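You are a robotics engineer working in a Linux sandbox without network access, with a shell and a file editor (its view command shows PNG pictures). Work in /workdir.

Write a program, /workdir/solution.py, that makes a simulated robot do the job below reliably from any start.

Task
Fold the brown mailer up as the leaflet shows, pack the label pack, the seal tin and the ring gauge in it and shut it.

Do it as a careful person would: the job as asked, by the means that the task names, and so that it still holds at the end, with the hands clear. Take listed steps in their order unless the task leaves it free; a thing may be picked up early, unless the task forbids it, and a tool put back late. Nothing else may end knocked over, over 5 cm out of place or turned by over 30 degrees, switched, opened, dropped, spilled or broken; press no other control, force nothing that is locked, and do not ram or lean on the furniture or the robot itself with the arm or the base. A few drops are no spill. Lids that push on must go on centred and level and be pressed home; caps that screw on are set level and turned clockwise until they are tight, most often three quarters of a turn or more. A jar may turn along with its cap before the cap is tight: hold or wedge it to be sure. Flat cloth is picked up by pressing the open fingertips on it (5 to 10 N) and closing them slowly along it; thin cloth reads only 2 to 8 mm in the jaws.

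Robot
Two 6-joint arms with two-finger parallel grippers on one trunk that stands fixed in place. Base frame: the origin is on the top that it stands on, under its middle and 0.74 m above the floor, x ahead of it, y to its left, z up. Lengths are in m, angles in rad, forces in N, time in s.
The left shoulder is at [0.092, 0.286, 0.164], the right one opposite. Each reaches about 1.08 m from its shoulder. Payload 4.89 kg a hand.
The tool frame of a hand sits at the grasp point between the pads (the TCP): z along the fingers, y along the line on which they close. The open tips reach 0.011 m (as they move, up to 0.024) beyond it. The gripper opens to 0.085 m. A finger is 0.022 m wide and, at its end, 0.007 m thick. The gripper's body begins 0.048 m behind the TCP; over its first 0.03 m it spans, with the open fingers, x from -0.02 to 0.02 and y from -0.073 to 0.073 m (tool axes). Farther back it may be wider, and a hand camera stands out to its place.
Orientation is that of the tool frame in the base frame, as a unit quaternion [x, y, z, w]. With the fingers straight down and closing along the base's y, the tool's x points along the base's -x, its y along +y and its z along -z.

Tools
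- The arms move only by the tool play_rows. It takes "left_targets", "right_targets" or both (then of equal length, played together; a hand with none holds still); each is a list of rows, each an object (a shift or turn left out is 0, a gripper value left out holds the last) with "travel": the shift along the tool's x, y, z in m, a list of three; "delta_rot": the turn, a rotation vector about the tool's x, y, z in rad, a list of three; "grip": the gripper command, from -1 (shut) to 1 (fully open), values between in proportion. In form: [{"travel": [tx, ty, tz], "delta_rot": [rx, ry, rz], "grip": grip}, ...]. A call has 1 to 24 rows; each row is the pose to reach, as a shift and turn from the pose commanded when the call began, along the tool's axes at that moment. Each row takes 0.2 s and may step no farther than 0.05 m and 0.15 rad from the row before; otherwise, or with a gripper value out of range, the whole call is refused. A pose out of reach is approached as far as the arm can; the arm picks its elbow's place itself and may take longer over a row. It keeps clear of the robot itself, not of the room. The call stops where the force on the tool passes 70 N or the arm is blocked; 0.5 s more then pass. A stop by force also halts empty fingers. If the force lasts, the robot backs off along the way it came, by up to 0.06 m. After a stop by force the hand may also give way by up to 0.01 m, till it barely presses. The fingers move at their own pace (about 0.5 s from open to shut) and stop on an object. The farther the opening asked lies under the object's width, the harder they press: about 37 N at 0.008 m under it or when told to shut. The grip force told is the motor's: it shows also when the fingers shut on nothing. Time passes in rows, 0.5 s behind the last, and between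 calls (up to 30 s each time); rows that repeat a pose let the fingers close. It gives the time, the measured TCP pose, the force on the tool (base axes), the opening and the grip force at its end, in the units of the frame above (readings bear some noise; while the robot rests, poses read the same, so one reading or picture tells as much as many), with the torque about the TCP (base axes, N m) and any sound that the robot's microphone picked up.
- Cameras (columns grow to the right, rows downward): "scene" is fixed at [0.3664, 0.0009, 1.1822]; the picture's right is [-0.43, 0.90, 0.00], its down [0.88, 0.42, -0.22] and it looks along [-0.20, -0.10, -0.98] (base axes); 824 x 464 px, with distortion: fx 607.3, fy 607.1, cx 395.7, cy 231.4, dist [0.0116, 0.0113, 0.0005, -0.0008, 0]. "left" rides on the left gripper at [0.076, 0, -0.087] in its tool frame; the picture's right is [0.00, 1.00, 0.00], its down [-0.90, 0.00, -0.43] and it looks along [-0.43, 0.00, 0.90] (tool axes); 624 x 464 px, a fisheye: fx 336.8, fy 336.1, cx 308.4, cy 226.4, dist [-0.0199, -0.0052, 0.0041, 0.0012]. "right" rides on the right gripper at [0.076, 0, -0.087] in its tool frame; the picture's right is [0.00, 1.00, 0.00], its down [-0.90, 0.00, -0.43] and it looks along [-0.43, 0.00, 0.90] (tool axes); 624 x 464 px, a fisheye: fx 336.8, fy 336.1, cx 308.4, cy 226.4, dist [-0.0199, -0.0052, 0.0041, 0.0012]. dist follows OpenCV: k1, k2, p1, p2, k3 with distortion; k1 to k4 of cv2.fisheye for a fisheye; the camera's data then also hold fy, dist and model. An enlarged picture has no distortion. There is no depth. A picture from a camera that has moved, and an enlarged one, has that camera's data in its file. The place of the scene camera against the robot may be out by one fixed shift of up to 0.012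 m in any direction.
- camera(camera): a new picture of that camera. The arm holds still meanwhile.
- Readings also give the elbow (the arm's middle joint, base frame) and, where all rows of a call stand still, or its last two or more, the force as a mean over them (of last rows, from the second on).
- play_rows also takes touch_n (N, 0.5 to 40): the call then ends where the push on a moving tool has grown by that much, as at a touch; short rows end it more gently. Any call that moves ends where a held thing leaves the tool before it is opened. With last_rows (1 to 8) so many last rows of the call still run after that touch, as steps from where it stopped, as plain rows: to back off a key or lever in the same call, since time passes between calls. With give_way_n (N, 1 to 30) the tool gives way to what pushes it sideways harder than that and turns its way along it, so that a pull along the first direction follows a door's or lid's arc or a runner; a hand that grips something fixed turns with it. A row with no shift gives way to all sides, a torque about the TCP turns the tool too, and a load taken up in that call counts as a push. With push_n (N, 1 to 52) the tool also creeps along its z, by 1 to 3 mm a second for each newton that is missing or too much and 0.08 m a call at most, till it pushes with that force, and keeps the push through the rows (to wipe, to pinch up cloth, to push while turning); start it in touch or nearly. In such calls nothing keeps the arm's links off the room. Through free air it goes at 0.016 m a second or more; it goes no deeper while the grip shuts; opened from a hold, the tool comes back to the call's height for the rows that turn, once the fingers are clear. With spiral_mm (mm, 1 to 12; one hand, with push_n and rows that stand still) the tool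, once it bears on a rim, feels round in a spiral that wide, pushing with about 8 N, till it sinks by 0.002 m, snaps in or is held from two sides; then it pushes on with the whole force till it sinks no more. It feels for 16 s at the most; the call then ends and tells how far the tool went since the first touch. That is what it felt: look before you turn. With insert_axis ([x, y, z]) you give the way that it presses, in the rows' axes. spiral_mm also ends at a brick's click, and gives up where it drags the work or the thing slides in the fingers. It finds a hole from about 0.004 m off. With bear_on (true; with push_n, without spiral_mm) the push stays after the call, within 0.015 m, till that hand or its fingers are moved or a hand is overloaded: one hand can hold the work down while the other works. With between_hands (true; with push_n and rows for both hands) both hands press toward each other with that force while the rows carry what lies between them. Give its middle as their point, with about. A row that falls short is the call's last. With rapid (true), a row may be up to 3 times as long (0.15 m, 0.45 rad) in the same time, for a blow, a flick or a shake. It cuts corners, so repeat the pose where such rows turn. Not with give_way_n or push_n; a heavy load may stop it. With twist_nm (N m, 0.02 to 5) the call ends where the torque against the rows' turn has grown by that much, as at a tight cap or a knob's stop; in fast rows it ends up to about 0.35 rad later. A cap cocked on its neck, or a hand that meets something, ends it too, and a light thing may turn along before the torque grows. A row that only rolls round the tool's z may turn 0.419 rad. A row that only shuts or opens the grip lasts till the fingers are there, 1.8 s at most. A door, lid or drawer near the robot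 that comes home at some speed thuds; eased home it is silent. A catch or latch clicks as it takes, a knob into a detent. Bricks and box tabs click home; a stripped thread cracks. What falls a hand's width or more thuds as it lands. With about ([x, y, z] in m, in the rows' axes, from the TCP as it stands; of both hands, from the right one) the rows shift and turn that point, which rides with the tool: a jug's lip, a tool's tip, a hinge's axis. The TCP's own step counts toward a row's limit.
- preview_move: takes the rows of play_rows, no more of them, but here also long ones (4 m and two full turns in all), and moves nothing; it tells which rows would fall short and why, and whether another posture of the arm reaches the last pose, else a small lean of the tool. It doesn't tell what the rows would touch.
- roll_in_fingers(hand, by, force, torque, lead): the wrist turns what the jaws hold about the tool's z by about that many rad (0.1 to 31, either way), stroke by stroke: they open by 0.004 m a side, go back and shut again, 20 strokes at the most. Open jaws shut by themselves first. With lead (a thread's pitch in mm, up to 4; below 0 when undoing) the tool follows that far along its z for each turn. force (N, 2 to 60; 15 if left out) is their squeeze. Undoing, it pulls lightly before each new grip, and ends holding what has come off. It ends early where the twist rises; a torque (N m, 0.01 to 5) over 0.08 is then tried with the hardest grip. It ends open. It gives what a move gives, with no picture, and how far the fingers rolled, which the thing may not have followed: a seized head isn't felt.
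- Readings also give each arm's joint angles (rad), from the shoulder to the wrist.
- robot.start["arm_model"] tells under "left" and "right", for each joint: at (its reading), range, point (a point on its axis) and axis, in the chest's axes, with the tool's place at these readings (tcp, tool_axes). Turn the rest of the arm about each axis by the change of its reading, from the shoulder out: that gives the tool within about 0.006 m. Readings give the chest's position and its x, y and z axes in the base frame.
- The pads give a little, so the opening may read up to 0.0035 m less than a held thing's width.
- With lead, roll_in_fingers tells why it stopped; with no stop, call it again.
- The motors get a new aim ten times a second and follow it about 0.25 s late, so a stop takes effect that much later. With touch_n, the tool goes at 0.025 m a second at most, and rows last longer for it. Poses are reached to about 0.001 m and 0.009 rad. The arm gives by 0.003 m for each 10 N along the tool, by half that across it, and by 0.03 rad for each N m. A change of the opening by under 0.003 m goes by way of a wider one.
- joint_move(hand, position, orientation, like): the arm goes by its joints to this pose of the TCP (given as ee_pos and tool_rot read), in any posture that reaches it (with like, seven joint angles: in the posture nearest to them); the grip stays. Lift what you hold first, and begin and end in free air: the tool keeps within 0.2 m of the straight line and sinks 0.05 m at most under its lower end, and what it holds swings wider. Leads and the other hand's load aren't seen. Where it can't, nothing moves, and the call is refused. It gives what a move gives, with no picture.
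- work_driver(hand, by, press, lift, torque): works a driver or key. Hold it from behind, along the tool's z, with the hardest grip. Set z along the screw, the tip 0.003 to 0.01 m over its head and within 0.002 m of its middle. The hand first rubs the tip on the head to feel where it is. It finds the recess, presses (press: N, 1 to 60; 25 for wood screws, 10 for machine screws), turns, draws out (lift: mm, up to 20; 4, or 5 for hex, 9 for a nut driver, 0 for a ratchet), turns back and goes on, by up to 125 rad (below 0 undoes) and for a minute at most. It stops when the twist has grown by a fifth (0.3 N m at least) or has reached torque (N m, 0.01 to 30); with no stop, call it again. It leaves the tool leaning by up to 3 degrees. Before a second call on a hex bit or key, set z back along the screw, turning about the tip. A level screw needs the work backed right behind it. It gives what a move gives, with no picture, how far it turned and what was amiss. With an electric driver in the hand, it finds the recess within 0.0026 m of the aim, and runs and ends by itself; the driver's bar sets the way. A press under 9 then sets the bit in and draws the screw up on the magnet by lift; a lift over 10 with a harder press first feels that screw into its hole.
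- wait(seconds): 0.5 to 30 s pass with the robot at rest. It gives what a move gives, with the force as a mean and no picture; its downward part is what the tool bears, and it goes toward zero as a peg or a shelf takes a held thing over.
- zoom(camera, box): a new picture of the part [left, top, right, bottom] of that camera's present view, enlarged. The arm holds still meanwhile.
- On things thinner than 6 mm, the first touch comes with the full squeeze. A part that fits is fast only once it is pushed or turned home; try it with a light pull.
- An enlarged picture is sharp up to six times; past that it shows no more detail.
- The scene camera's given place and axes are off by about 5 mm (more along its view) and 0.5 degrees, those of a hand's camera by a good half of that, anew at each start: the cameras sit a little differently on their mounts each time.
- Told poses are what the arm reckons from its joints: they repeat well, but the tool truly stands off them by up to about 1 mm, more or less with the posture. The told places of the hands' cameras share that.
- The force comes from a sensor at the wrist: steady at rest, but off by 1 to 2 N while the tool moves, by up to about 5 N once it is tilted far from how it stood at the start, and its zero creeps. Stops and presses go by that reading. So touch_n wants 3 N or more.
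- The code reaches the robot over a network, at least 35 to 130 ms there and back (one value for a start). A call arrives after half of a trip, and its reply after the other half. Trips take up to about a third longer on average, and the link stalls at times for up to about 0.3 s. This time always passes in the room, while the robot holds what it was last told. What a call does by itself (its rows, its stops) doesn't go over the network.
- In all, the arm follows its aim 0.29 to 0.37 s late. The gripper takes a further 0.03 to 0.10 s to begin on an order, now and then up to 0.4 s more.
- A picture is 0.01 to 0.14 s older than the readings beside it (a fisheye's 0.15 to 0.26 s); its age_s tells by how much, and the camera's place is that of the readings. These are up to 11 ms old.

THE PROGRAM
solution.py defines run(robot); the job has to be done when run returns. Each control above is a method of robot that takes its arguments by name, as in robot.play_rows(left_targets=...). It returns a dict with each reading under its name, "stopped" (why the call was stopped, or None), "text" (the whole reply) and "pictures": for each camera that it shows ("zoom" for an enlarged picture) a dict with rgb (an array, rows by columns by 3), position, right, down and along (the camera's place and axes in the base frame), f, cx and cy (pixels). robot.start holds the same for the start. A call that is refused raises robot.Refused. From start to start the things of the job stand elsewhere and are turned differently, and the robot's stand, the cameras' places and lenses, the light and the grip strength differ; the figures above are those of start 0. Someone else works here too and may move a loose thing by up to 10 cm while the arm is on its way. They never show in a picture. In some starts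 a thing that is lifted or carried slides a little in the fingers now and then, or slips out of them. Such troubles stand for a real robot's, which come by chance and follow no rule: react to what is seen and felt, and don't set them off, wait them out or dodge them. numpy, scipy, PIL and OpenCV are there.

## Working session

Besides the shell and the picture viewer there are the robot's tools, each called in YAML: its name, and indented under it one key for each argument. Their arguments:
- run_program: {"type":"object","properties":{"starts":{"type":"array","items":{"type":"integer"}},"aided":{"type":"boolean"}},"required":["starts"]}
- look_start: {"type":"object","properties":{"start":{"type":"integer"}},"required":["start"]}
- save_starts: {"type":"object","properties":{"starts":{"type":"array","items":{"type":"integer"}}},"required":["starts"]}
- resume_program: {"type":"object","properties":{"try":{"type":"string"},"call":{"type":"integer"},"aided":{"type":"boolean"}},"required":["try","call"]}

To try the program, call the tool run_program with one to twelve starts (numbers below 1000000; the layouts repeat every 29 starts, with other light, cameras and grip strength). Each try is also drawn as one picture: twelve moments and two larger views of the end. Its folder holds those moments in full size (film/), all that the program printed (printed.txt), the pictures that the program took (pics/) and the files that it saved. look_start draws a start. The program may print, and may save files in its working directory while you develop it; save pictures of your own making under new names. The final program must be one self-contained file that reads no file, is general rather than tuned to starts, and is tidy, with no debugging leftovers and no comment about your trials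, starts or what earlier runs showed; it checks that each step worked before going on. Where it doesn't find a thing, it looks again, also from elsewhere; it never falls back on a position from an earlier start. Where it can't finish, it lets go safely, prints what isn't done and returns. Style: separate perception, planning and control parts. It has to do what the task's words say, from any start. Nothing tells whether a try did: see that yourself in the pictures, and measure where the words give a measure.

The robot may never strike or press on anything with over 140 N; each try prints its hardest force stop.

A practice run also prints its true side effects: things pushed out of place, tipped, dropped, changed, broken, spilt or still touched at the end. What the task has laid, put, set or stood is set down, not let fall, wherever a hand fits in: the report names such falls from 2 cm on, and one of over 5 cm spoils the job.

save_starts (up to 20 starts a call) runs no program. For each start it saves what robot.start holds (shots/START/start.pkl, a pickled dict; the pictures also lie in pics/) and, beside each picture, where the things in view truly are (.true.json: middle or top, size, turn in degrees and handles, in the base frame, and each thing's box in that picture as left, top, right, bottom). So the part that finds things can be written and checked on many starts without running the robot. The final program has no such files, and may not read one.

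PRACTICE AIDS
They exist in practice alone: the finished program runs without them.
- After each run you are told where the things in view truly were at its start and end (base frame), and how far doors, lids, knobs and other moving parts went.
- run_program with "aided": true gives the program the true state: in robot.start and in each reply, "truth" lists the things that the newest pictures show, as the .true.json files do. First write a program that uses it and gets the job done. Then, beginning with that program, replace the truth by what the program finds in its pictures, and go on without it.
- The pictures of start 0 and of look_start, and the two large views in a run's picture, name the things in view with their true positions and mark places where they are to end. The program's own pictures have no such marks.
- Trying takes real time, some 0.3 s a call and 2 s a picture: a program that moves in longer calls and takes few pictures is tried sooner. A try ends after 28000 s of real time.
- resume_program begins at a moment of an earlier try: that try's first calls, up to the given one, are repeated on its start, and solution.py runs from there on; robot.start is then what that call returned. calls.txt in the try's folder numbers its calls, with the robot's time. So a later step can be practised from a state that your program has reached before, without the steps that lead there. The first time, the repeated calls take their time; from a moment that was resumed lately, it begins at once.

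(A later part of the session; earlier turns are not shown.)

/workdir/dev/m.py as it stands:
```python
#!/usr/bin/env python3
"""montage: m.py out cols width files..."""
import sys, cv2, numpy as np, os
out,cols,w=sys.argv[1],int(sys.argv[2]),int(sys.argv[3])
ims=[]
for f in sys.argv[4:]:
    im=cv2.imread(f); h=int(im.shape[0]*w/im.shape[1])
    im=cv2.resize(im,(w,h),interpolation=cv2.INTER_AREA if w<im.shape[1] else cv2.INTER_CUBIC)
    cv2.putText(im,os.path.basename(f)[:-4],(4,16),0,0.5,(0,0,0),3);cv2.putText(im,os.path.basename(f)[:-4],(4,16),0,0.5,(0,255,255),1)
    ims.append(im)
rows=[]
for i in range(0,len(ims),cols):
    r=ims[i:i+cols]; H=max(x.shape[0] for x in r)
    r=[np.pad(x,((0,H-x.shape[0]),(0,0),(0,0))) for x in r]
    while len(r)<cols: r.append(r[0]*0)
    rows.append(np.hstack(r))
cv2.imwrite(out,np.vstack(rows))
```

run_program:
  starts: [1012,1013,1014,1015,1016,1017,1018,1019,1020,1021,1022,1029]

```text
start 1012: the program ran to its end; ended at 1001 s after 416 calls; force stops 0; side effects: none; picture: runs/056_start1012/film.png
truly, at the start (base frame, m): brown mailer middle [0.212, -0.058, 0.002], turned 122.0 degrees; label pack middle [0.38, -0.528, 0.008], turned -84.0 degrees; brown mailer inside top [0.209, -0.06, 0.003], turned 122.0 degrees; seal tin middle [0.147, 0.22, 0.008], turned -146.0 degrees; ring gauge middle [0.239, 0.208, 0.008], turned -178.0 degrees; brown mailer left inner wall middle [0.317, -0.228, 0.002], turned to 0.0 degrees (shut 90.0, open 0.0); brown mailer left wall top middle [0.298, -0.197, 0.002], turned to 0.0 degrees (shut 90.0, open 0.0); brown mailer left outer wall middle [0.279, -0.166, 0.002], turned to -0.0 degrees (shut 90.0, open 0.0); brown mailer left front ear middle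 [0.348, -0.109, 0.002], turned to -0.0 degrees (shut 90.0, open 0.0); brown mailer left back ear middle [0.197, -0.202, 0.002], turned to 0.0 degrees (shut 90.0, open 0.0)
truly, at the end (base frame, m): brown mailer right wall top middle [0.382, 0.089, 0.069], turned to 80.9 degrees (shut 90.0, open 0.0); brown mailer right outer wall middle [0.382, 0.092, 0.035], turned to 89.7 degrees (shut 90.0, open 0.0); brown mailer right lid wing middle [0.381, 0.08, 0.041], turned to 92.1 degrees (shut 90.0, open 0.0); brown mailer right inner wall middle [0.382, 0.085, 0.037], turned to 98.4 degrees (shut 90.0, open 0.0); brown mailer left wall top middle [0.378, -0.091, 0.069], turned to 82.1 degrees (shut 90.0, open 0.0); brown mailer lid middle [0.38, -0.001, 0.066], turned to 91.2 degrees (shut 90.0, open 0.0); brown mailer front wall middle [0.437, -0.002, 0.035], turned to 88.8 degrees (shut 90.0, open 0.0); brown mailer tuck flap middle [0.434, -0.002, 0.034], turned to 88.4 degrees (shut 90.0, open 0.0); brown mailer left lid wing middle [0.377, -0.082, 0.041], turned to 91.9 degrees (shut 90.0, open 0.0); brown mailer left outer wall middle [0.378, -0.094, 0.035], turned to 89.6 degrees (shut 90.0, open 0.0); brown mailer left inner wall middle [0.378, -0.087, 0.037], turned to 97.2 degrees (shut 90.0, open 0.0); brown mailer back wall middle [0.324, 0.0, 0.035], turned to 91.1 degrees (shut 90.0, open 0.0)
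truly, parts that move: brown mailer left inner wall turns from 90 (shut) to 0 (open) degrees: 0 at the start, 0 to 110 on the way, 97.2 at the end; brown mailer left wall top turns from 90 (shut) to 0 (open) degrees: 0 at the start, -0.8 to 92.7 on the way, 82.1 at the end; brown mailer left outer wall turns from 90 (shut) to 0 (open) degrees: -0 at the start, -0 to 90.4 on the way, 89.6 at the end; brown mailer left front ear turns from 90 (shut) to 0 (open) degrees: -0 at the start, -11.2 to 156.4 on the way, 89.5 at the end; brown mailer left back ear turns from 90 (shut) to 0 (open) degrees: 0 at the start, -11.6 to 151.3 on the way, 89.5 at the end; brown mailer left lid wing turns from 90 (shut) to 0 (open) degrees: 0 at the start, 0 to 155.1 on the way, 91.9 at the end; brown mailer front wall turns from 90 (shut) to 0 (open) degrees: 0 at the start, 0 to 141.8 on the way, 88.8 at the end; brown mailer right front ear turns from 90 (shut) to 0 (open) degrees: -0 at the start, -11.2 to 155.9 on the way, 89.7 at the end
The mailer is folded, packed and shut.

start 1013: the program ran to its end; ended at 996 s after 428 calls; force stops 0; side effects: none; picture: runs/056_start1013/film.png
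truly, at the start (base frame, m): brown mailer middle [0.238, -0.062, 0.002], turned 64.0 degrees; label pack middle [0.257, -0.312, 0.008], turned 154.0 degrees; brown mailer inside top [0.235, -0.06, 0.003], turned 64.0 degrees; seal tin middle [0.176, 0.236, 0.008], turned 81.0 degrees; ring gauge middle [0.025, 0.187, 0.008], turned 172.0 degrees; brown mailer right inner wall middle [0.327, 0.118, 0.002], turned to 0.0 degrees (shut 90.0, open 0.0); brown mailer right wall top middle [0.31, 0.085, 0.002], turned to 0.0 degrees (shut 90.0, open 0.0); brown mailer right front ear middle [0.368, 0.002, 0.002], turned to -0.0 degrees (shut 90.0, open 0.0); brown mailer right outer wall middle [0.294, 0.052, 0.002], turned to -0.0 degrees (shut 90.0, open 0.0); brown mailer right back ear middle [0.209, 0.081, 0.002], turned to 0.0 degrees (shut 90.0, open 0.0)
truly, at the end (base frame, m): brown mailer middle [0.325, 0.0, 0.002], turned 88.0 degrees; brown mailer right wall top middle [0.327, 0.09, 0.069], turned to 81.1 degrees (shut 90.0, open 0.0); brown mailer right outer wall middle [0.328, 0.093, 0.035], turned to 89.7 degrees (shut 90.0, open 0.0); brown mailer right inner wall middle [0.327, 0.086, 0.037], turned to 98.3 degrees (shut 90.0, open 0.0); brown mailer lid middle [0.325, 0.0, 0.066], turned to 91.2 degrees (shut 90.0, open 0.0); brown mailer front wall middle [0.382, -0.002, 0.035], turned to 88.8 degrees (shut 90.0, open 0.0); brown mailer tuck flap middle [0.379, -0.002, 0.034], turned to 88.4 degrees (shut 90.0, open 0.0); brown mailer left wall top middle [0.323, -0.091, 0.069], turned to 80.6 degrees (shut 90.0, open 0.0); brown mailer back wall middle [0.269, 0.001, 0.035], turned to 91.1 degrees (shut 90.0, open 0.0); brown mailer left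 lid wing middle [0.322, -0.081, 0.041], turned to 92.6 degrees (shut 90.0, open 0.0); brown mailer left outer wall middle [0.323, -0.094, 0.035], turned to 89.7 degrees (shut 90.0, open 0.0); brown mailer left inner wall middle [0.323, -0.087, 0.037], turned to 98.7 degrees (shut 90.0, open 0.0)
truly, parts that move: brown mailer right inner wall turns from 90 (shut) to 0 (open) degrees: 0 at the start, 0 to 110.7 on the way, 98.3 at the end; brown mailer right wall top turns from 90 (shut) to 0 (open) degrees: 0 at the start, -1 to 92.8 on the way, 81.1 at the end; brown mailer right front ear turns from 90 (shut) to 0 (open) degrees: -0 at the start, -14.7 to 157.1 on the way, 89.8 at the end; brown mailer right outer wall turns from 90 (shut) to 0 (open) degrees: -0 at the start, -0.3 to 90.4 on the way, 89.7 at the end; brown mailer right back ear turns from 90 (shut) to 0 (open) degrees: 0 at the start, -10.8 to 160.7 on the way, 90 at the end; brown mailer left front ear turns from 90 (shut) to 0 (open) degrees: -0 at the start, -14.7 to 156.4 on the way, 89.5 at the end; brown mailer left inner wall turns from 90 (shut) to 0 (open) degrees: 0 at the start, 0 to 109.4 on the way, 98.7 at the end; brown mailer left wall top turns from 90 (shut) to 0 (open) degrees: 0 at the start, -0.8 to 91.8 on the way, 80.6 at the end
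The mailer is folded, packed and shut.

start 1014: the program ran to its end; ended at 1005 s after 416 calls; force stops 0; side effects: none; picture: runs/056_start1014/film.png
truly, at the start (base frame, m): brown mailer middle [0.214, -0.1, 0.002], turned 66.0 degrees; label pack middle [0.265, -0.382, 0.008], turned 153.0 degrees; brown mailer inside top [0.211, -0.099, 0.003], turned 66.0 degrees; seal tin middle [0.236, 0.242, 0.008], turned 9.0 degrees; ring gauge middle [-0.005, 0.223, 0.008], turned -97.0 degrees; brown mailer right inner wall middle [0.295, 0.083, 0.002], turned to 0.0 degrees (shut 90.0, open 0.0); brown mailer right front ear middle [0.342, -0.031, 0.002], turned to -0.0 degrees (shut 90.0, open 0.0); brown mailer right wall top middle [0.28, 0.05, 0.002], turned to 0.0 degrees (shut 90.0, open 0.0); brown mailer right outer wall middle [0.265, 0.016, 0.002], turned to -0.0 degrees (shut 90.0, open 0.0)
truly, at the end (base frame, m): brown mailer middle [0.357, -0.002, 0.002], turned 89.0 degrees; brown mailer right wall top middle [0.358, 0.089, 0.069], turned to 81.7 degrees (shut 90.0, open 0.0); brown mailer right outer wall middle [0.358, 0.092, 0.035], turned to 89.7 degrees (shut 90.0, open 0.0); brown mailer right inner wall middle [0.358, 0.085, 0.037], turned to 97.6 degrees (shut 90.0, open 0.0); brown mailer lid middle [0.357, -0.002, 0.066], turned to 91.2 degrees (shut 90.0, open 0.0); brown mailer left wall top middle [0.356, -0.092, 0.069], turned to 80.1 degrees (shut 90.0, open 0.0); brown mailer front wall middle [0.414, -0.002, 0.035], turned to 88.9 degrees (shut 90.0, open 0.0); brown mailer tuck flap middle [0.411, -0.002, 0.034], turned to 88.4 degrees (shut 90.0, open 0.0); brown mailer left front ear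 middle [0.388, -0.092, 0.034], turned to 89.5 degrees (shut 90.0, open 0.0); brown mailer left lid wing middle [0.355, -0.082, 0.041], turned to 92.8 degrees (shut 90.0, open 0.0); brown mailer left outer wall middle [0.356, -0.095, 0.035], turned to 89.7 degrees (shut 90.0, open 0.0); brown mailer left inner wall middle [0.356, -0.088, 0.037], turned to 99.2 degrees (shut 90.0, open 0.0); brown mailer back wall middle [0.301, -0.001, 0.035], turned to 91.1 degrees (shut 90.0, open 0.0)
truly, parts that move: brown mailer right inner wall turns from 90 (shut) to 0 (open) degrees: 0 at the start, 0 to 110 on the way, 97.6 at the end; brown mailer right front ear turns from 90 (shut) to 0 (open) degrees: -0 at the start, -10.2 to 156.8 on the way, 89.7 at the end; brown mailer right wall top turns from 90 (shut) to 0 (open) degrees: 0 at the start, -1 to 92.6 on the way, 81.7 at the end; brown mailer right outer wall turns from 90 (shut) to 0 (open) degrees: -0 at the start, -0.1 to 90.4 on the way, 89.7 at the end; brown mailer left front ear turns from 90 (shut) to 0 (open) degrees: -0 at the start, -10.2 to 159.5 on the way, 89.5 at the end; brown mailer left inner wall turns from 90 (shut) to 0 (open) degrees: 0 at the start, 0 to 110 on the way, 99.2 at the end; brown mailer left wall top turns from 90 (shut) to 0 (open) degrees: 0 at the start, -0.9 to 91.5 on the way, 80.1 at the end; brown mailer left outer wall turns from 90 (shut) to 0 (open) degrees: -0 at the start, -0 to 90.4 on the way, 89.7 at the end
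The mailer is folded, packed and shut.

start 1015: the program ran to its end; ended at 996 s after 410 calls; force stops 0; side effects: none; picture: runs/056_start1015/film.png
truly, at the start (base frame, m): brown mailer middle [0.198, -0.028, 0.002], turned 64.0 degrees; label pack middle [0.263, -0.337, 0.008], turned -101.0 degrees; brown mailer inside top [0.194, -0.026, 0.003], turned 64.0 degrees; seal tin middle [0.245, 0.311, 0.008], turned -179.0 degrees; ring gauge middle [0.006, 0.213, 0.008], turned 114.0 degrees; brown mailer front wall middle [0.278, -0.068, 0.002], turned to 0.0 degrees (shut 90.0, open 0.0); brown mailer right inner wall middle [0.286, 0.151, 0.002], turned to 0.0 degrees (shut 90.0, open 0.0); brown mailer right front ear middle [0.328, 0.036, 0.002], turned to -0.0 degrees (shut 90.0, open 0.0); brown mailer left front ear middle [0.226, -0.171, 0.002], turned to -0.0 degrees (shut 90.0, open 0.0); brown mailer right wall top middle [0.27, 0.119, 0.002], turned to 0.0 degrees (shut 90.0, open 0.0)
truly, at the end (base frame, m): brown mailer right wall top middle [0.331, 0.09, 0.069], turned to 80.6 degrees (shut 90.0, open 0.0); brown mailer right outer wall middle [0.332, 0.094, 0.035], turned to 89.7 degrees (shut 90.0, open 0.0); brown mailer right inner wall middle [0.331, 0.087, 0.037], turned to 98.7 degrees (shut 90.0, open 0.0); brown mailer lid middle [0.33, 0.0, 0.066], turned to 91.3 degrees (shut 90.0, open 0.0); brown mailer front wall middle [0.387, -0.001, 0.035], turned to 89.1 degrees (shut 90.0, open 0.0); brown mailer tuck flap middle [0.384, -0.001, 0.034], turned to 88.4 degrees (shut 90.0, open 0.0); brown mailer left wall top middle [0.328, -0.09, 0.069], turned to 81.7 degrees (shut 90.0, open 0.0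); brown mailer left lid wing middle [0.327, -0.081, 0.041], turned to 91.5 degrees (shut 90.0, open 0.0); brown mailer back wall middle [0.274, 0.001, 0.035], turned to 91.1 degrees (shut 90.0, open 0.0); brown mailer left outer wall middle [0.328, -0.093, 0.035], turned to 89.6 degrees (shut 90.0, open 0.0); brown mailer left inner wall middle [0.328, -0.086, 0.037], turned to 97.6 degrees (shut 90.0, open 0.0)
truly, parts that move: brown mailer front wall turns from 90 (shut) to 0 (open) degrees: 0 at the start, 0 to 142.2 on the way, 89.1 at the end; brown mailer right inner wall turns from 90 (shut) to 0 (open) degrees: 0 at the start, 0 to 109.9 on the way, 98.7 at the end; brown mailer right front ear turns from 90 (shut) to 0 (open) degrees: -0 at the start, -12 to 155.8 on the way, 89.7 at the end; brown mailer left front ear turns from 90 (shut) to 0 (open) degrees: -0 at the start, -12 to 155.5 on the way, 89.5 at the end; brown mailer right wall top turns from 90 (shut) to 0 (open) degrees: 0 at the start, -1 to 91.9 on the way, 80.6 at the end; brown mailer right outer wall turns from 90 (shut) to 0 (open) degrees: -0 at the start, -0 to 90.4 on the way, 89.7 at the end; brown mailer right back ear turns from 90 (shut) to 0 (open) degrees: 0 at the start, -8.6 to 157.7 on the way, 89.8 at the end; brown mailer back wall turns from 90 (shut) to 0 (open) degrees: -0 at the start, -0 to 140.3 on the way, 91.1 at the end
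The mailer is folded, packed and shut.

start 1016: the program ran to its end; ended at 1001 s after 401 calls; force stops 0; side effects: none; picture: runs/056_start1016/film.png
truly, at the start (base frame, m): brown mailer middle [0.286, 0.008, 0.002], turned 74.0 degrees; label pack middle [0.164, -0.298, 0.008], turned 124.0 degrees; brown mailer inside top [0.282, 0.009, 0.003], turned 74.0 degrees; seal tin middle [0.198, 0.317, 0.008], turned -96.0 degrees; ring gauge middle [0.098, 0.297, 0.008], turned 74.0 degrees; brown mailer front wall middle [0.372, -0.017, 0.002], turned to 0.0 degrees (shut 90.0, open 0.0); brown mailer left front ear middle [0.339, -0.127, 0.002], turned to -0.0 degrees (shut 90.0, open 0.0); brown mailer right front ear middle [0.403, 0.094, 0.002], turned to -0.0 degrees (shut 90.0, open 0.0); brown mailer left outer wall middle [0.25, -0.114, 0.002], turned to -0.0 degrees (shut 90.0, open 0.0); brown mailer right outer wall middle [0.321, 0.13, 0.002], turned to -0.0 degrees (shut 90.0, open 0.0); brown mailer left wall top middle [0.24, -0.149, 0.002], turned to 0.0 degrees (shut 90.0, open 0.0); brown mailer right wall top middle [0.332, 0.166, 0.002], turned to 0.0 degrees (shut 90.0, open 0.0); brown mailer left inner wall middle [0.23, -0.184, 0.002], turned to 0.0 degrees (shut 90.0, open 0.0)
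truly, at the end (base frame, m): brown mailer right wall top middle [0.348, 0.091, 0.069], turned to 80.3 degrees (shut 90.0, open 0.0); brown mailer right outer wall middle [0.348, 0.094, 0.035], turned to 89.7 degrees (shut 90.0, open 0.0); brown mailer right inner wall middle [0.348, 0.087, 0.037], turned to 99.0 degrees (shut 90.0, open 0.0); brown mailer lid middle [0.346, 0.001, 0.066], turned to 91.2 degrees (shut 90.0, open 0.0); brown mailer front wall middle [0.404, 0.0, 0.035], turned to 88.8 degrees (shut 90.0, open 0.0); brown mailer tuck flap middle [0.4, 0.0, 0.034], turned to 88.4 degrees (shut 90.0, open 0.0); brown mailer left wall top middle [0.345, -0.09, 0.069], turned to 79.8 degrees (shut 90.0, open 0.0); brown mailer left lid wing middle [0.344, -0.081, 0.041], turned to 91.8 degrees (shut 90.0, open 0.0); brown mailer left outer wall middle [0.345, -0.093, 0.035], turned to 89.7 degrees (shut 90.0, open 0.0); brown mailer left inner wall middle [0.345, -0.086, 0.037], turned to 99.5 degrees (shut 90.0, open 0.0); brown mailer back wall middle [0.291, 0.001, 0.035], turned to 91.1 degrees (shut 90.0, open 0.0)
truly, parts that move: brown mailer front wall turns from 90 (shut) to 0 (open) degrees: 0 at the start, 0 to 142.9 on the way, 88.8 at the end; brown mailer left front ear turns from 90 (shut) to 0 (open) degrees: -0 at the start, -13.5 to 156.4 on the way, 89.5 at the end; brown mailer right front ear turns from 90 (shut) to 0 (open) degrees: -0 at the start, -13.5 to 156.4 on the way, 89.5 at the end; brown mailer left outer wall turns from 90 (shut) to 0 (open) degrees: -0 at the start, -0 to 90.4 on the way, 89.7 at the end; brown mailer right outer wall turns from 90 (shut) to 0 (open) degrees: -0 at the start, -0 to 90.4 on the way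, 89.7 at the end; brown mailer left wall top turns from 90 (shut) to 0 (open) degrees: 0 at the start, -0.8 to 92.8 on the way, 79.8 at the end; brown mailer right wall top turns from 90 (shut) to 0 (open) degrees: 0 at the start, -1 to 92.1 on the way, 80.3 at the end; brown mailer left inner wall turns from 90 (shut) to 0 (open) degrees: 0 at the start, 0 to 110.5 on the way, 99.5 at the end
The mailer is folded, packed and shut.

start 1017: the program ran to its end; ended at 1001 s after 415 calls; force stops 0; side effects: none; picture: runs/056_start1017/film.png
truly, at the start (base frame, m): brown mailer middle [0.193, 0.069, 0.002], turned 92.0 degrees; label pack middle [0.033, -0.194, 0.008], turned 70.0 degrees; brown mailer inside top [0.189, 0.069, 0.003], turned 92.0 degrees; seal tin middle [0.314, 0.359, 0.008], turned 133.0 degrees; ring gauge middle [0.073, 0.237, 0.008], turned -90.0 degrees; brown mailer left front ear middle [0.287, -0.042, 0.002], turned to -0.0 degrees (shut 90.0, open 0.0); brown mailer front wall middle [0.283, 0.073, 0.002], turned to 0.0 degrees (shut 90.0, open 0.0); brown mailer right front ear middle [0.277, 0.188, 0.002], turned to -0.0 degrees (shut 90.0, open 0.0); brown mailer left outer wall middle [0.199, -0.057, 0.002], turned to -0.0 degrees (shut 90.0, open 0.0); brown mailer left wall top middle [0.2, -0.094, 0.002], turned to 0.0 degrees (shut 90.0, open 0.0); brown mailer right inner wall middle [0.185, 0.269, 0.002], turned to 0.0 degrees (shut 90.0, open 0.0); brown mailer left inner wall middle [0.202, -0.131, 0.002], turned to 0.0 degrees (shut 90.0, open 0.0)
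truly, at the end (base frame, m): brown mailer middle [0.354, 0.0, 0.002], turned 89.0 degrees; brown mailer right wall top middle [0.356, 0.091, 0.069], turned to 80.8 degrees (shut 90.0, open 0.0); brown mailer right outer wall middle [0.356, 0.094, 0.035], turned to 89.7 degrees (shut 90.0, open 0.0); brown mailer right inner wall middle [0.356, 0.087, 0.037], turned to 98.5 degrees (shut 90.0, open 0.0); brown mailer lid middle [0.354, 0.0, 0.066], turned to 91.2 degrees (shut 90.0, open 0.0); brown mailer left wall top middle [0.352, -0.09, 0.069], turned to 81.7 degrees (shut 90.0, open 0.0); brown mailer front wall middle [0.411, -0.001, 0.035], turned to 88.8 degrees (shut 90.0, open 0.0); brown mailer tuck flap middle [0.408, -0.001, 0.034], turned to 88.4 degrees (shut 90.0, open 0.0); brown mailer left front ear middle [0.384, -0.09, 0.034], turned to 89.5 degrees (shut 90.0, open 0.0); brown mailer left lid wing middle [0.351, -0.081, 0.041], turned to 91.0 degrees (shut 90.0, open 0.0); brown mailer left outer wall middle [0.352, -0.093, 0.035], turned to 89.6 degrees (shut 90.0, open 0.0); brown mailer left inner wall middle [0.352, -0.086, 0.037], turned to 97.6 degrees (shut 90.0, open 0.0); brown mailer back wall middle [0.298, 0.001, 0.035], turned to 91.1 degrees (shut 90.0, open 0.0)
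truly, parts that move: brown mailer left front ear turns from 90 (shut) to 0 (open) degrees: -0 at the start, -10.8 to 156.3 on the way, 89.5 at the end; brown mailer front wall turns from 90 (shut) to 0 (open) degrees: 0 at the start, 0 to 141.6 on the way, 88.8 at the end; brown mailer right front ear turns from 90 (shut) to 0 (open) degrees: -0 at the start, -10.8 to 157.9 on the way, 89.8 at the end; brown mailer left outer wall turns from 90 (shut) to 0 (open) degrees: -0 at the start, -0 to 90.4 on the way, 89.6 at the end; brown mailer left wall top turns from 90 (shut) to 0 (open) degrees: 0 at the start, -0.8 to 92.7 on the way, 81.7 at the end; brown mailer right inner wall turns from 90 (shut) to 0 (open) degrees: 0 at the start, 0 to 110.6 on the way, 98.5 at the end; brown mailer left inner wall turns from 90 (shut) to 0 (open) degrees: 0 at the start, 0 to 109.9 on the way, 97.6 at the end; brown mailer right wall top turns from 90 (shut) to 0 (open) degrees: 0 at the start, -0.9 to 92.5 on the way, 80.8 at the end
The mailer is folded, packed and shut.

start 1018: the program ran to its end; ended at 1025 s after 431 calls; force stops 0; side effects: none; picture: runs/056_start1018/film.png
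truly, at the start (base frame, m): brown mailer middle [0.247, 0.05, 0.002], turned 108.0 degrees; brown mailer inside top [0.244, 0.049, 0.003], turned 108.0 degrees; seal tin middle [0.04, 0.196, 0.008], turned 89.0 degrees; ring gauge middle [0.232, 0.312, 0.008], turned -70.0 degrees; brown mailer left front ear middle [0.367, -0.032, 0.002], turned to -0.0 degrees (shut 90.0, open 0.0); brown mailer front wall middle [0.333, 0.078, 0.002], turned to 0.0 degrees (shut 90.0, open 0.0); brown mailer left outer wall middle [0.286, -0.07, 0.002], turned to 0.0 degrees (shut 90.0, open 0.0); brown mailer left wall top middle [0.298, -0.105, 0.002], turned to 0.0 degrees (shut 90.0, open 0.0); brown mailer left inner wall middle [0.309, -0.14, 0.002], turned to 0.0 degrees (shut 90.0, open 0.0); brown mailer right front ear middle [0.296, 0.187, 0.002], turned to -0.0 degrees (shut 90.0, open 0.0); brown mailer left back ear middle [0.198, -0.086, 0.002], turned to 0.0 degrees (shut 90.0, open 0.0); brown mailer back wall middle [0.162, 0.023, 0.002], turned to -0.0 degrees (shut 90.0, open 0.0); brown mailer right outer wall middle [0.208, 0.171, 0.002], turned to 0.0 degrees (shut 90.0, open 0.0)
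truly, at the end (base frame, m): brown mailer middle [0.33, -0.001, 0.002], turned 88.0 degrees; brown mailer right wall top middle [0.334, 0.09, 0.069], turned to 81.1 degrees (shut 90.0, open 0.0); brown mailer right outer wall middle [0.334, 0.093, 0.035], turned to 89.6 degrees (shut 90.0, open 0.0); brown mailer right inner wall middle [0.333, 0.086, 0.037], turned to 98.2 degrees (shut 90.0, open 0.0); brown mailer lid middle [0.33, -0.001, 0.066], turned to 91.2 degrees (shut 90.0, open 0.0); brown mailer front wall middle [0.388, -0.003, 0.035], turned to 88.4 degrees (shut 90.0, open 0.0); brown mailer tuck flap middle [0.384, -0.003, 0.034], turned to 88.4 degrees (shut 90.0, open 0.0); brown mailer left wall top middle [0.327, -0.091, 0.069], turned to 81.3 degrees (shut 90.0, open 0.0); brown mailer back wall middle [0.274, 0.002, 0.035], turned to 91.1 degrees (shut 90.0, open 0.0); brown mailer left lid wing middle [0.326, -0.082, 0.041], turned to 91.6 degrees (shut 90.0, open 0.0); brown mailer left outer wall middle [0.327, -0.094, 0.035], turned to 89.6 degrees (shut 90.0, open 0.0); brown mailer left inner wall middle [0.327, -0.087, 0.037], turned to 98.0 degrees (shut 90.0, open 0.0)
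truly, parts that move: brown mailer left front ear turns from 90 (shut) to 0 (open) degrees: -0 at the start, -13.5 to 155.2 on the way, 89.5 at the end; brown mailer front wall turns from 90 (shut) to 0 (open) degrees: 0 at the start, 0 to 142.9 on the way, 88.4 at the end; brown mailer left outer wall turns from 90 (shut) to 0 (open) degrees: 0 at the start, 0 to 90.4 on the way, 89.6 at the end; brown mailer left wall top turns from 90 (shut) to 0 (open) degrees: 0 at the start, -0.8 to 92.5 on the way, 81.3 at the end; brown mailer left inner wall turns from 90 (shut) to 0 (open) degrees: 0 at the start, 0 to 110.8 on the way, 98 at the end; brown mailer right front ear turns from 90 (shut) to 0 (open) degrees: -0 at the start, -13.5 to 155 on the way, 89.5 at the end; brown mailer left back ear turns from 90 (shut) to 0 (open) degrees: 0 at the start, -11.1 to 157.2 on the way, 89.5 at the end; brown mailer back wall turns from 90 (shut) to 0 (open) degrees: -0 at the start, -0 to 141.5 on the way, 91.1 at the end
The mailer is folded, packed and shut.

start 1019: the program ran to its end; ended at 1069 s after 432 calls; force stops 0; side effects: none; picture: runs/056_start1019/film.png
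truly, at the start (base frame, m): brown mailer middle [0.317, 0.065, 0.002], turned 86.0 degrees; label pack middle [0.101, -0.305, 0.008], turned -175.0 degrees; brown mailer inside top [0.313, 0.065, 0.003], turned 86.0 degrees; seal tin middle [0.058, 0.256, 0.008], turned -137.0 degrees; ring gauge middle [0.294, 0.348, 0.008], turned -94.0 degrees; brown mailer left front ear middle [0.397, -0.057, 0.002], turned to -0.0 degrees (shut 90.0, open 0.0); brown mailer front wall middle [0.406, 0.058, 0.002], turned to -0.0 degrees (shut 90.0, open 0.0); brown mailer right inner wall middle [0.332, 0.264, 0.002], turned to 0.0 degrees (shut 90.0, open 0.0); brown mailer right wall top middle [0.329, 0.228, 0.002], turned to 0.0 degrees (shut 90.0, open 0.0); brown mailer right front ear middle [0.414, 0.173, 0.002], turned to -0.0 degrees (shut 90.0, open 0.0); brown mailer left outer wall middle [0.308, -0.062, 0.002], turned to -0.0 degrees (shut 90.0, open 0.0); brown mailer left wall top middle [0.305, -0.099, 0.002], turned to 0.0 degrees (shut 90.0, open 0.0); brown mailer right outer wall middle [0.326, 0.191, 0.002], turned to -0.0 degrees (shut 90.0, open 0.0); brown mailer left inner wall middle [0.302, -0.135, 0.002], turned to 0.0 degrees (shut 90.0, open 0.0)
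truly, at the end (base frame, m): brown mailer right wall top middle [0.35, 0.089, 0.069], turned to 81.1 degrees (shut 90.0, open 0.0); brown mailer right outer wall middle [0.35, 0.093, 0.035], turned to 89.7 degrees (shut 90.0, open 0.0); brown mailer right inner wall middle [0.349, 0.086, 0.037], turned to 98.2 degrees (shut 90.0, open 0.0); brown mailer lid middle [0.347, -0.001, 0.066], turned to 91.2 degrees (shut 90.0, open 0.0); brown mailer front wall middle [0.404, -0.002, 0.035], turned to 89.0 degrees (shut 90.0, open 0.0); brown mailer tuck flap middle [0.401, -0.002, 0.034], turned to 88.4 degrees (shut 90.0, open 0.0); brown mailer left wall top middle [0.345, -0.091, 0.069], turned to 81.1 degrees (shut 90.0, open 0.0); brown mailer left lid wing middle [0.343, -0.082, 0.041], turned to 91.8 degrees (shut 90.0, open 0.0); brown mailer left outer wall middle [0.344, -0.094, 0.035], turned to 89.7 degrees (shut 90.0, open 0.0); brown mailer left inner wall middle [0.345, -0.087, 0.037], turned to 98.2 degrees (shut 90.0, open 0.0); brown mailer back wall middle [0.291, 0.001, 0.035], turned to 91.1 degrees (shut 90.0, open 0.0)
truly, parts that move: brown mailer left front ear turns from 90 (shut) to 0 (open) degrees: -0 at the start, -12 to 154.9 on the way, 89.5 at the end; brown mailer front wall turns from 90 (shut) to 0 (open) degrees: -0 at the start, -0 to 142.2 on the way, 89 at the end; brown mailer right inner wall turns from 90 (shut) to 0 (open) degrees: 0 at the start, 0 to 110.5 on the way, 98.2 at the end; brown mailer right wall top turns from 90 (shut) to 0 (open) degrees: 0 at the start, -1 to 91.7 on the way, 81.1 at the end; brown mailer right front ear turns from 90 (shut) to 0 (open) degrees: -0 at the start, -12 to 156.9 on the way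, 89.8 at the end; brown mailer left outer wall turns from 90 (shut) to 0 (open) degrees: -0 at the start, -0 to 90.4 on the way, 89.7 at the end; brown mailer left wall top turns from 90 (shut) to 0 (open) degrees: 0 at the start, -0.8 to 92.2 on the way, 81.1 at the end; brown mailer right outer wall turns from 90 (shut) to 0 (open) degrees: -0 at the start, -0 to 90.4 on the way, 89.7 at the end
The mailer is folded, packed and shut.

start 1020: the program ran to its end; ended at 975 s after 395 calls; force stops 0; side effects: none; picture: runs/056_start1020/film.png
truly, at the start (base frame, m): brown mailer middle [0.254, 0.073, 0.002], turned 124.0 degrees; label pack middle [0.186, -0.335, 0.008], turned 70.0 degrees; brown mailer inside top [0.251, 0.071, 0.003], turned 124.0 degrees; seal tin middle [0.29, 0.308, 0.008], turned -51.0 degrees; ring gauge middle [-0.001, 0.285, 0.008], turned -124.0 degrees; brown mailer left front ear middle [0.392, 0.028, 0.002], turned to -0.0 degrees (shut 90.0, open 0.0); brown mailer left inner wall middle [0.367, -0.092, 0.002], turned to 0.0 degrees (shut 90.0, open 0.0); brown mailer left wall top middle [0.347, -0.062, 0.002], turned to 0.0 degrees (shut 90.0, open 0.0); brown mailer left outer wall middle [0.326, -0.031, 0.002], turned to -0.0 degrees (shut 90.0, open 0.0); brown mailer front wall middle [0.328, 0.124, 0.002], turned to 0.0 degrees (shut 90.0, open 0.0); brown mailer left back ear middle [0.246, -0.072, 0.002], turned to 0.0 degrees (shut 90.0, open 0.0)
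truly, at the end (base frame, m): brown mailer middle [0.352, -0.04, 0.002], turned 89.0 degrees; brown mailer right wall top middle [0.354, 0.05, 0.069], turned to 80.2 degrees (shut 90.0, open 0.0); brown mailer right front ear middle [0.386, 0.05, 0.034], turned to 89.7 degrees (shut 90.0, open 0.0); brown mailer right outer wall middle [0.354, 0.054, 0.035], turned to 89.7 degrees (shut 90.0, open 0.0); brown mailer right inner wall middle [0.354, 0.047, 0.037], turned to 99.1 degrees (shut 90.0, open 0.0); brown mailer lid middle [0.352, -0.04, 0.066], turned to 91.2 degrees (shut 90.0, open 0.0); brown mailer front wall middle [0.41, -0.041, 0.035], turned to 88.6 degrees (shut 90.0, open 0.0); brown mailer left wall top middle [0.351, -0.13, 0.069], turned to 80.6 degrees (shut 90.0, open 0.0); brown mailer tuck flap middle [0.406, -0.041, 0.034], turned to 88.4 degrees (shut 90.0, open 0.0); brown mailer left lid wing middle [0.35, -0.121, 0.041], turned to 91.3 degrees (shut 90.0, open 0.0); brown mailer left outer wall middle [0.351, -0.133, 0.035], turned to 89.7 degrees (shut 90.0, open 0.0); brown mailer left inner wall middle [0.351, -0.126, 0.037], turned to 98.7 degrees (shut 90.0, open 0.0); brown mailer back wall middle [0.297, -0.039, 0.035], turned to 91.1 degrees (shut 90.0, open 0.0)
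truly, parts that move: brown mailer left front ear turns from 90 (shut) to 0 (open) degrees: -0 at the start, -13 to 158.6 on the way, 89.5 at the end; brown mailer left inner wall turns from 90 (shut) to 0 (open) degrees: 0 at the start, 0 to 110.2 on the way, 98.7 at the end; brown mailer left wall top turns from 90 (shut) to 0 (open) degrees: 0 at the start, -1 to 92.6 on the way, 80.6 at the end; brown mailer left outer wall turns from 90 (shut) to 0 (open) degrees: -0 at the start, -0.3 to 90.4 on the way, 89.7 at the end; brown mailer front wall turns from 90 (shut) to 0 (open) degrees: 0 at the start, 0 to 142.6 on the way, 88.6 at the end; brown mailer left back ear turns from 90 (shut) to 0 (open) degrees: 0 at the start, -12.3 to 155.4 on the way, 89.5 at the end; brown mailer right front ear turns from 90 (shut) to 0 (open) degrees: -0 at the start, -13 to 157.7 on the way, 89.7 at the end; brown mailer right inner wall turns from 90 (shut) to 0 (open) degrees: 0 at the start, 0 to 110.6 on the way, 99.1 at the end
The mailer is folded, packed and shut.

start 1021: the program ran to its end; ended at 956 s after 390 calls; force stops 0; side effects: none; picture: runs/056_start1021/film.png
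truly, at the start (base frame, m): brown mailer middle [0.318, -0.011, 0.002], turned 90.0 degrees; label pack middle [0.185, -0.286, 0.008], turned 92.0 degrees; brown mailer inside top [0.314, -0.011, 0.003], turned 90.0 degrees; seal tin middle [0.226, 0.336, 0.008], turned 178.0 degrees; ring gauge middle [0.229, 0.253, 0.008], turned -176.0 degrees; brown mailer left front ear middle [0.406, -0.127, 0.002], turned to -0.0 degrees (shut 90.0, open 0.0); brown mailer front wall middle [0.408, -0.012, 0.002], turned to -0.0 degrees (shut 90.0, open 0.0); brown mailer left outer wall middle [0.317, -0.138, 0.002], turned to -0.0 degrees (shut 90.0, open 0.0); brown mailer left wall top middle [0.317, -0.175, 0.002], turned to 0.0 degrees (shut 90.0, open 0.0); brown mailer left inner wall middle [0.317, -0.211, 0.002], turned to 0.0 degrees (shut 90.0, open 0.0); brown mailer right front ear middle [0.408, 0.104, 0.002], turned to -0.0 degrees (shut 90.0, open 0.0); brown mailer right inner wall middle [0.32, 0.189, 0.002], turned to 0.0 degrees (shut 90.0, open 0.0); brown mailer left back ear middle [0.229, -0.125, 0.002], turned to 0.0 degrees (shut 90.0, open 0.0); brown mailer right outer wall middle [0.319, 0.116, 0.002], turned to -0.0 degrees (shut 90.0, open 0.0)
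truly, at the end (base frame, m): brown mailer middle [0.351, -0.001, 0.002], turned 88.0 degrees; brown mailer right wall top middle [0.354, 0.089, 0.069], turned to 80.3 degrees (shut 90.0, open 0.0); brown mailer right outer wall middle [0.354, 0.092, 0.035], turned to 89.7 degrees (shut 90.0, open 0.0); brown mailer right inner wall middle [0.353, 0.085, 0.037], turned to 99.0 degrees (shut 90.0, open 0.0); brown mailer left wall top middle [0.348, -0.091, 0.069], turned to 80.4 degrees (shut 90.0, open 0.0); brown mailer lid middle [0.351, -0.001, 0.066], turned to 91.2 degrees (shut 90.0, open 0.0); brown mailer front wall middle [0.408, -0.003, 0.035], turned to 88.9 degrees (shut 90.0, open 0.0); brown mailer tuck flap middle [0.405, -0.003, 0.034], turned to 88.4 degrees (shut 90.0, open 0.0); brown mailer left front ear middle [0.38, -0.092, 0.034], turned to 89.5 degrees (shut 90.0, open 0.0); brown mailer left lid wing middle [0.347, -0.082, 0.042], turned to 92.4 degrees (shut 90.0, open 0.0); brown mailer left outer wall middle [0.348, -0.094, 0.035], turned to 89.7 degrees (shut 90.0, open 0.0); brown mailer left inner wall middle [0.348, -0.087, 0.037], turned to 98.9 degrees (shut 90.0, open 0.0); brown mailer back wall middle [0.295, 0.001, 0.035], turned to 91.1 degrees (shut 90.0, open 0.0)
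truly, parts that move: brown mailer left front ear turns from 90 (shut) to 0 (open) degrees: -0 at the start, -14.1 to 157.6 on the way, 89.5 at the end; brown mailer front wall turns from 90 (shut) to 0 (open) degrees: -0 at the start, -0 to 143.2 on the way, 88.9 at the end; brown mailer left outer wall turns from 90 (shut) to 0 (open) degrees: -0 at the start, -0 to 90.4 on the way, 89.7 at the end; brown mailer left wall top turns from 90 (shut) to 0 (open) degrees: 0 at the start, -0.8 to 91.9 on the way, 80.4 at the end; brown mailer left inner wall turns from 90 (shut) to 0 (open) degrees: 0 at the start, 0 to 111.8 on the way, 98.9 at the end; brown mailer right front ear turns from 90 (shut) to 0 (open) degrees: -0 at the start, -14.1 to 156.5 on the way, 89.6 at the end; brown mailer right inner wall turns from 90 (shut) to 0 (open) degrees: 0 at the start, 0 to 110.4 on the way, 99 at the end; brown mailer left back ear turns from 90 (shut) to 0 (open) degrees: 0 at the start, -12.6 to 153.7 on the way, 89.5 at the end
The mailer is folded, packed and shut.

start 1022: the program ran to its end; ended at 943 s after 391 calls; force stops 0; side effects: none; picture: runs/056_start1022/film.png
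truly, at the start (base frame, m): brown mailer middle [0.269, -0.115, 0.002], turned 72.0 degrees; label pack middle [0.314, -0.425, 0.008], turned 161.0 degrees; brown mailer inside top [0.265, -0.113, 0.003], turned 72.0 degrees; seal tin middle [0.257, 0.149, 0.008], turned 40.0 degrees; ring gauge middle [0.169, 0.278, 0.008], turned -165.0 degrees; brown mailer right front ear middle [0.39, -0.033, 0.002], turned to -0.0 degrees (shut 90.0, open 0.0); brown mailer right inner wall middle [0.332, 0.075, 0.002], turned to 0.0 degrees (shut 90.0, open 0.0); brown mailer left front ear middle [0.317, -0.252, 0.002], turned to -0.0 degrees (shut 90.0, open 0.0); brown mailer front wall middle [0.354, -0.143, 0.002], turned to 0.0 degrees (shut 90.0, open 0.0); brown mailer right wall top middle [0.321, 0.041, 0.002], turned to 0.0 degrees (shut 90.0, open 0.0); brown mailer right outer wall middle [0.309, 0.006, 0.002], turned to -0.0 degrees (shut 90.0, open 0.0); brown mailer left outer wall middle [0.229, -0.235, 0.002], turned to -0.0 degrees (shut 90.0, open 0.0); brown mailer left wall top middle [0.217, -0.27, 0.002], turned to 0.0 degrees (shut 90.0, open 0.0)
truly, at the end (base frame, m): brown mailer middle [0.378, -0.041, 0.002], turned 89.0 degrees; brown mailer right wall top middle [0.379, 0.049, 0.069], turned to 80.9 degrees (shut 90.0, open 0.0); brown mailer right front ear middle [0.411, 0.049, 0.034], turned to 89.5 degrees (shut 90.0, open 0.0); brown mailer right outer wall middle [0.379, 0.052, 0.035], turned to 89.7 degrees (shut 90.0, open 0.0); brown mailer right inner wall middle [0.379, 0.045, 0.037], turned to 98.4 degrees (shut 90.0, open 0.0); brown mailer lid middle [0.377, -0.041, 0.066], turned to 91.2 degrees (shut 90.0, open 0.0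); brown mailer left wall top middle [0.376, -0.131, 0.069], turned to 79.9 degrees (shut 90.0, open 0.0); brown mailer front wall middle [0.435, -0.042, 0.035], turned to 88.9 degrees (shut 90.0, open 0.0); brown mailer tuck flap middle [0.432, -0.042, 0.034], turned to 88.4 degrees (shut 90.0, open 0.0); brown mailer left lid wing middle [0.375, -0.122, 0.041], turned to 91.7 degrees (shut 90.0, open 0.0); brown mailer left outer wall middle [0.376, -0.134, 0.035], turned to 89.7 degrees (shut 90.0, open 0.0); brown mailer left inner wall middle [0.376, -0.127, 0.037], turned to 99.4 degrees (shut 90.0, open 0.0); brown mailer back wall middle [0.322, -0.04, 0.035], turned to 91.1 degrees (shut 90.0, open 0.0)
truly, parts that move: brown mailer right front ear turns from 90 (shut) to 0 (open) degrees: -0 at the start, -11.8 to 155 on the way, 89.5 at the end; brown mailer right inner wall turns from 90 (shut) to 0 (open) degrees: 0 at the start, 0 to 110.5 on the way, 98.4 at the end; brown mailer left front ear turns from 90 (shut) to 0 (open) degrees: -0 at the start, -11.8 to 155.2 on the way, 89.5 at the end; brown mailer front wall turns from 90 (shut) to 0 (open) degrees: 0 at the start, 0 to 142.1 on the way, 88.9 at the end; brown mailer right wall top turns from 90 (shut) to 0 (open) degrees: 0 at the start, -0.7 to 93.1 on the way, 80.9 at the end; brown mailer right outer wall turns from 90 (shut) to 0 (open) degrees: -0 at the start, -0 to 90.4 on the way, 89.7 at the end; brown mailer left outer wall turns from 90 (shut) to 0 (open) degrees: -0 at the start, -0 to 90.4 on the way, 89.7 at the end; brown mailer left wall top turns from 90 (shut) to 0 (open) degrees: 0 at the start, -1 to 93.3 on the way, 79.9 at the end
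The mailer is folded, packed and shut.

start 1029: the program ran to its end; ended at 1538 s after 674 calls; force stops 0; side effects: none; picture: runs/056_start1029/film.png
truly, at the start (base frame, m): brown mailer middle [0.146, 0.078, 0.002], turned -95.0 degrees; label pack middle [0.26, 0.385, 0.008], turned -99.0 degrees; brown mailer inside top [0.15, 0.077, 0.003], turned -95.0 degrees; seal tin middle [0.25, -0.303, 0.008], turned 126.0 degrees; ring gauge middle [0.281, -0.157, 0.008], turned -21.0 degrees; leaflet middle [0.544, -0.027, 0.133], turned -92.0 degrees; bundle of envelopes middle [0.58, 0.53, 0.007], turned -82.0 degrees; stapler arm middle [0.579, -0.431, 0.041], turned to -0.0 degrees (shut 0.0, open 9.0); stapler middle [0.58, -0.43, 0.016], turned -110.0 degrees; brown mailer tuck flap middle [0.408, 0.053, 0.002], turned to -0.0 degrees (shut 90.0, open 0.0); brown mailer right lid wing middle [0.313, -0.046, 0.002], turned to 0.0 degrees (shut 90.0, open 0.0); brown mailer left lid wing middle [0.334, 0.167, 0.002], turned to 0.0 degrees (shut 90.0, open 0.0)
truly, at the end (base frame, m): brown mailer right wall top middle [0.255, 0.09, 0.069], turned to 81.3 degrees (shut 90.0, open 0.0); brown mailer right outer wall middle [0.255, 0.093, 0.035], turned to 89.7 degrees (shut 90.0, open 0.0); brown mailer right inner wall middle [0.255, 0.086, 0.037], turned to 98.0 degrees (shut 90.0, open 0.0); brown mailer lid middle [0.255, 0.0, 0.066], turned to 91.2 degrees (shut 90.0, open 0.0); brown mailer left wall top middle [0.255, -0.09, 0.069], turned to 81.0 degrees (shut 90.0, open 0.0); brown mailer front wall middle [0.312, 0.0, 0.035], turned to 88.9 degrees (shut 90.0, open 0.0); brown mailer tuck flap middle [0.309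, 0.0, 0.034], turned to 88.4 degrees (shut 90.0, open 0.0); brown mailer left lid wing middle [0.253, -0.081, 0.041], turned to 91.8 degrees (shut 90.0, open 0.0); brown mailer left outer wall middle [0.255, -0.094, 0.035], turned to 89.7 degrees (shut 90.0, open 0.0); brown mailer left inner wall middle [0.255, -0.087, 0.037], turned to 98.3 degrees (shut 90.0, open 0.0); brown mailer back wall middle [0.199, 0.0, 0.035], turned to 91.1 degrees (shut 90.0, open 0.0); leaflet middle [0.584, -0.033, 0.133], turned -89.0 degrees; stapler arm middle [0.579, -0.431, 0.041], turned to -0.0 degrees (shut 0.0, open 9.0); stapler middle [0.58, -0.43, 0.016], turned -110.0 degrees
truly, parts that move: stapler arm turns from 0 (shut) to 9 (open) degrees: -0 at the start, -0 to -0 on the way, -0 at the end; brown mailer tuck flap turns from 90 (shut) to 0 (open) degrees: -0 at the start, -1 to 121.9 on the way, 88.4 at the end; brown mailer right lid wing turns from 90 (shut) to 0 (open) degrees: 0 at the start, 0 to 157 on the way, 93.2 at the end; brown mailer left lid wing turns from 90 (shut) to 0 (open) degrees: 0 at the start, 0 to 154.7 on the way, 91.8 at the end; brown mailer left inner wall turns from 90 (shut) to 0 (open) degrees: 0 at the start, 0 to 110 on the way, 98.3 at the end; brown mailer left back ear turns from 90 (shut) to 0 (open) degrees: 0 at the start, -10.9 to 154.8 on the way, 89.5 at the end; brown mailer left wall top turns from 90 (shut) to 0 (open) degrees: 0 at the start, -0.9 to 93.2 on the way, 81 at the end; brown mailer left outer wall turns from 90 (shut) to 0 (open) degrees: -0 at the start, -0 to 90.4 on the way, 89.7 at the end
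folding the front wall: the card has no room
folding the front wall: the card has no room
folding the back wall: the card has no room
folding the back wall: the card has no room
sliding the mailer: the left hand has no room at the front wall
sliding the mailer: the left hand has no room at the front wall
folding the right back ear: the left hand finds no way
folding the right back ear: the left hand finds no way
folding the left back ear: the right hand finds no way
folding the left back ear: the right hand finds no way
a thing slipped out of the right hand
a thing slipped out of the right hand
The mailer is folded, packed and shut.
```

```bash
cd /workdir; python3 dev/m.py /tmp/end056.png 4 480 $(for s in 1012 1013 1014 1015 1016 1017 1018 1019 1020 1021 1022 1029; do ls runs/056_start$s/film/11_*; done); for s in 1012 1013 1014 1015 1016 1017 1018 1019 1020 1021 1022; do echo $s $(cat runs/056_start$s/printed.txt | tr '\n' '|'); done; ls runs/056_start1029/film
```

```text
1012 The mailer is folded, packed and shut.|
1013 The mailer is folded, packed and shut.|
1014 The mailer is folded, packed and shut.|
1015 The mailer is folded, packed and shut.|
1016 The mailer is folded, packed and shut.|
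1017 The mailer is folded, packed and shut.|
1018 The mailer is folded, packed and shut.|
1019 The mailer is folded, packed and shut.|
1020 The mailer is folded, packed and shut.|
1021 The mailer is folded, packed and shut.|
1022 The mailer is folded, packed and shut.|
00_0s.png
01_47s.png
02_95s.png
03_154s.png
04_249s.png
05_348s.png
06_542s.png
07_705s.png
08_879s.png
09_1085s.png
10_1272s.png
11_1538s.png
```

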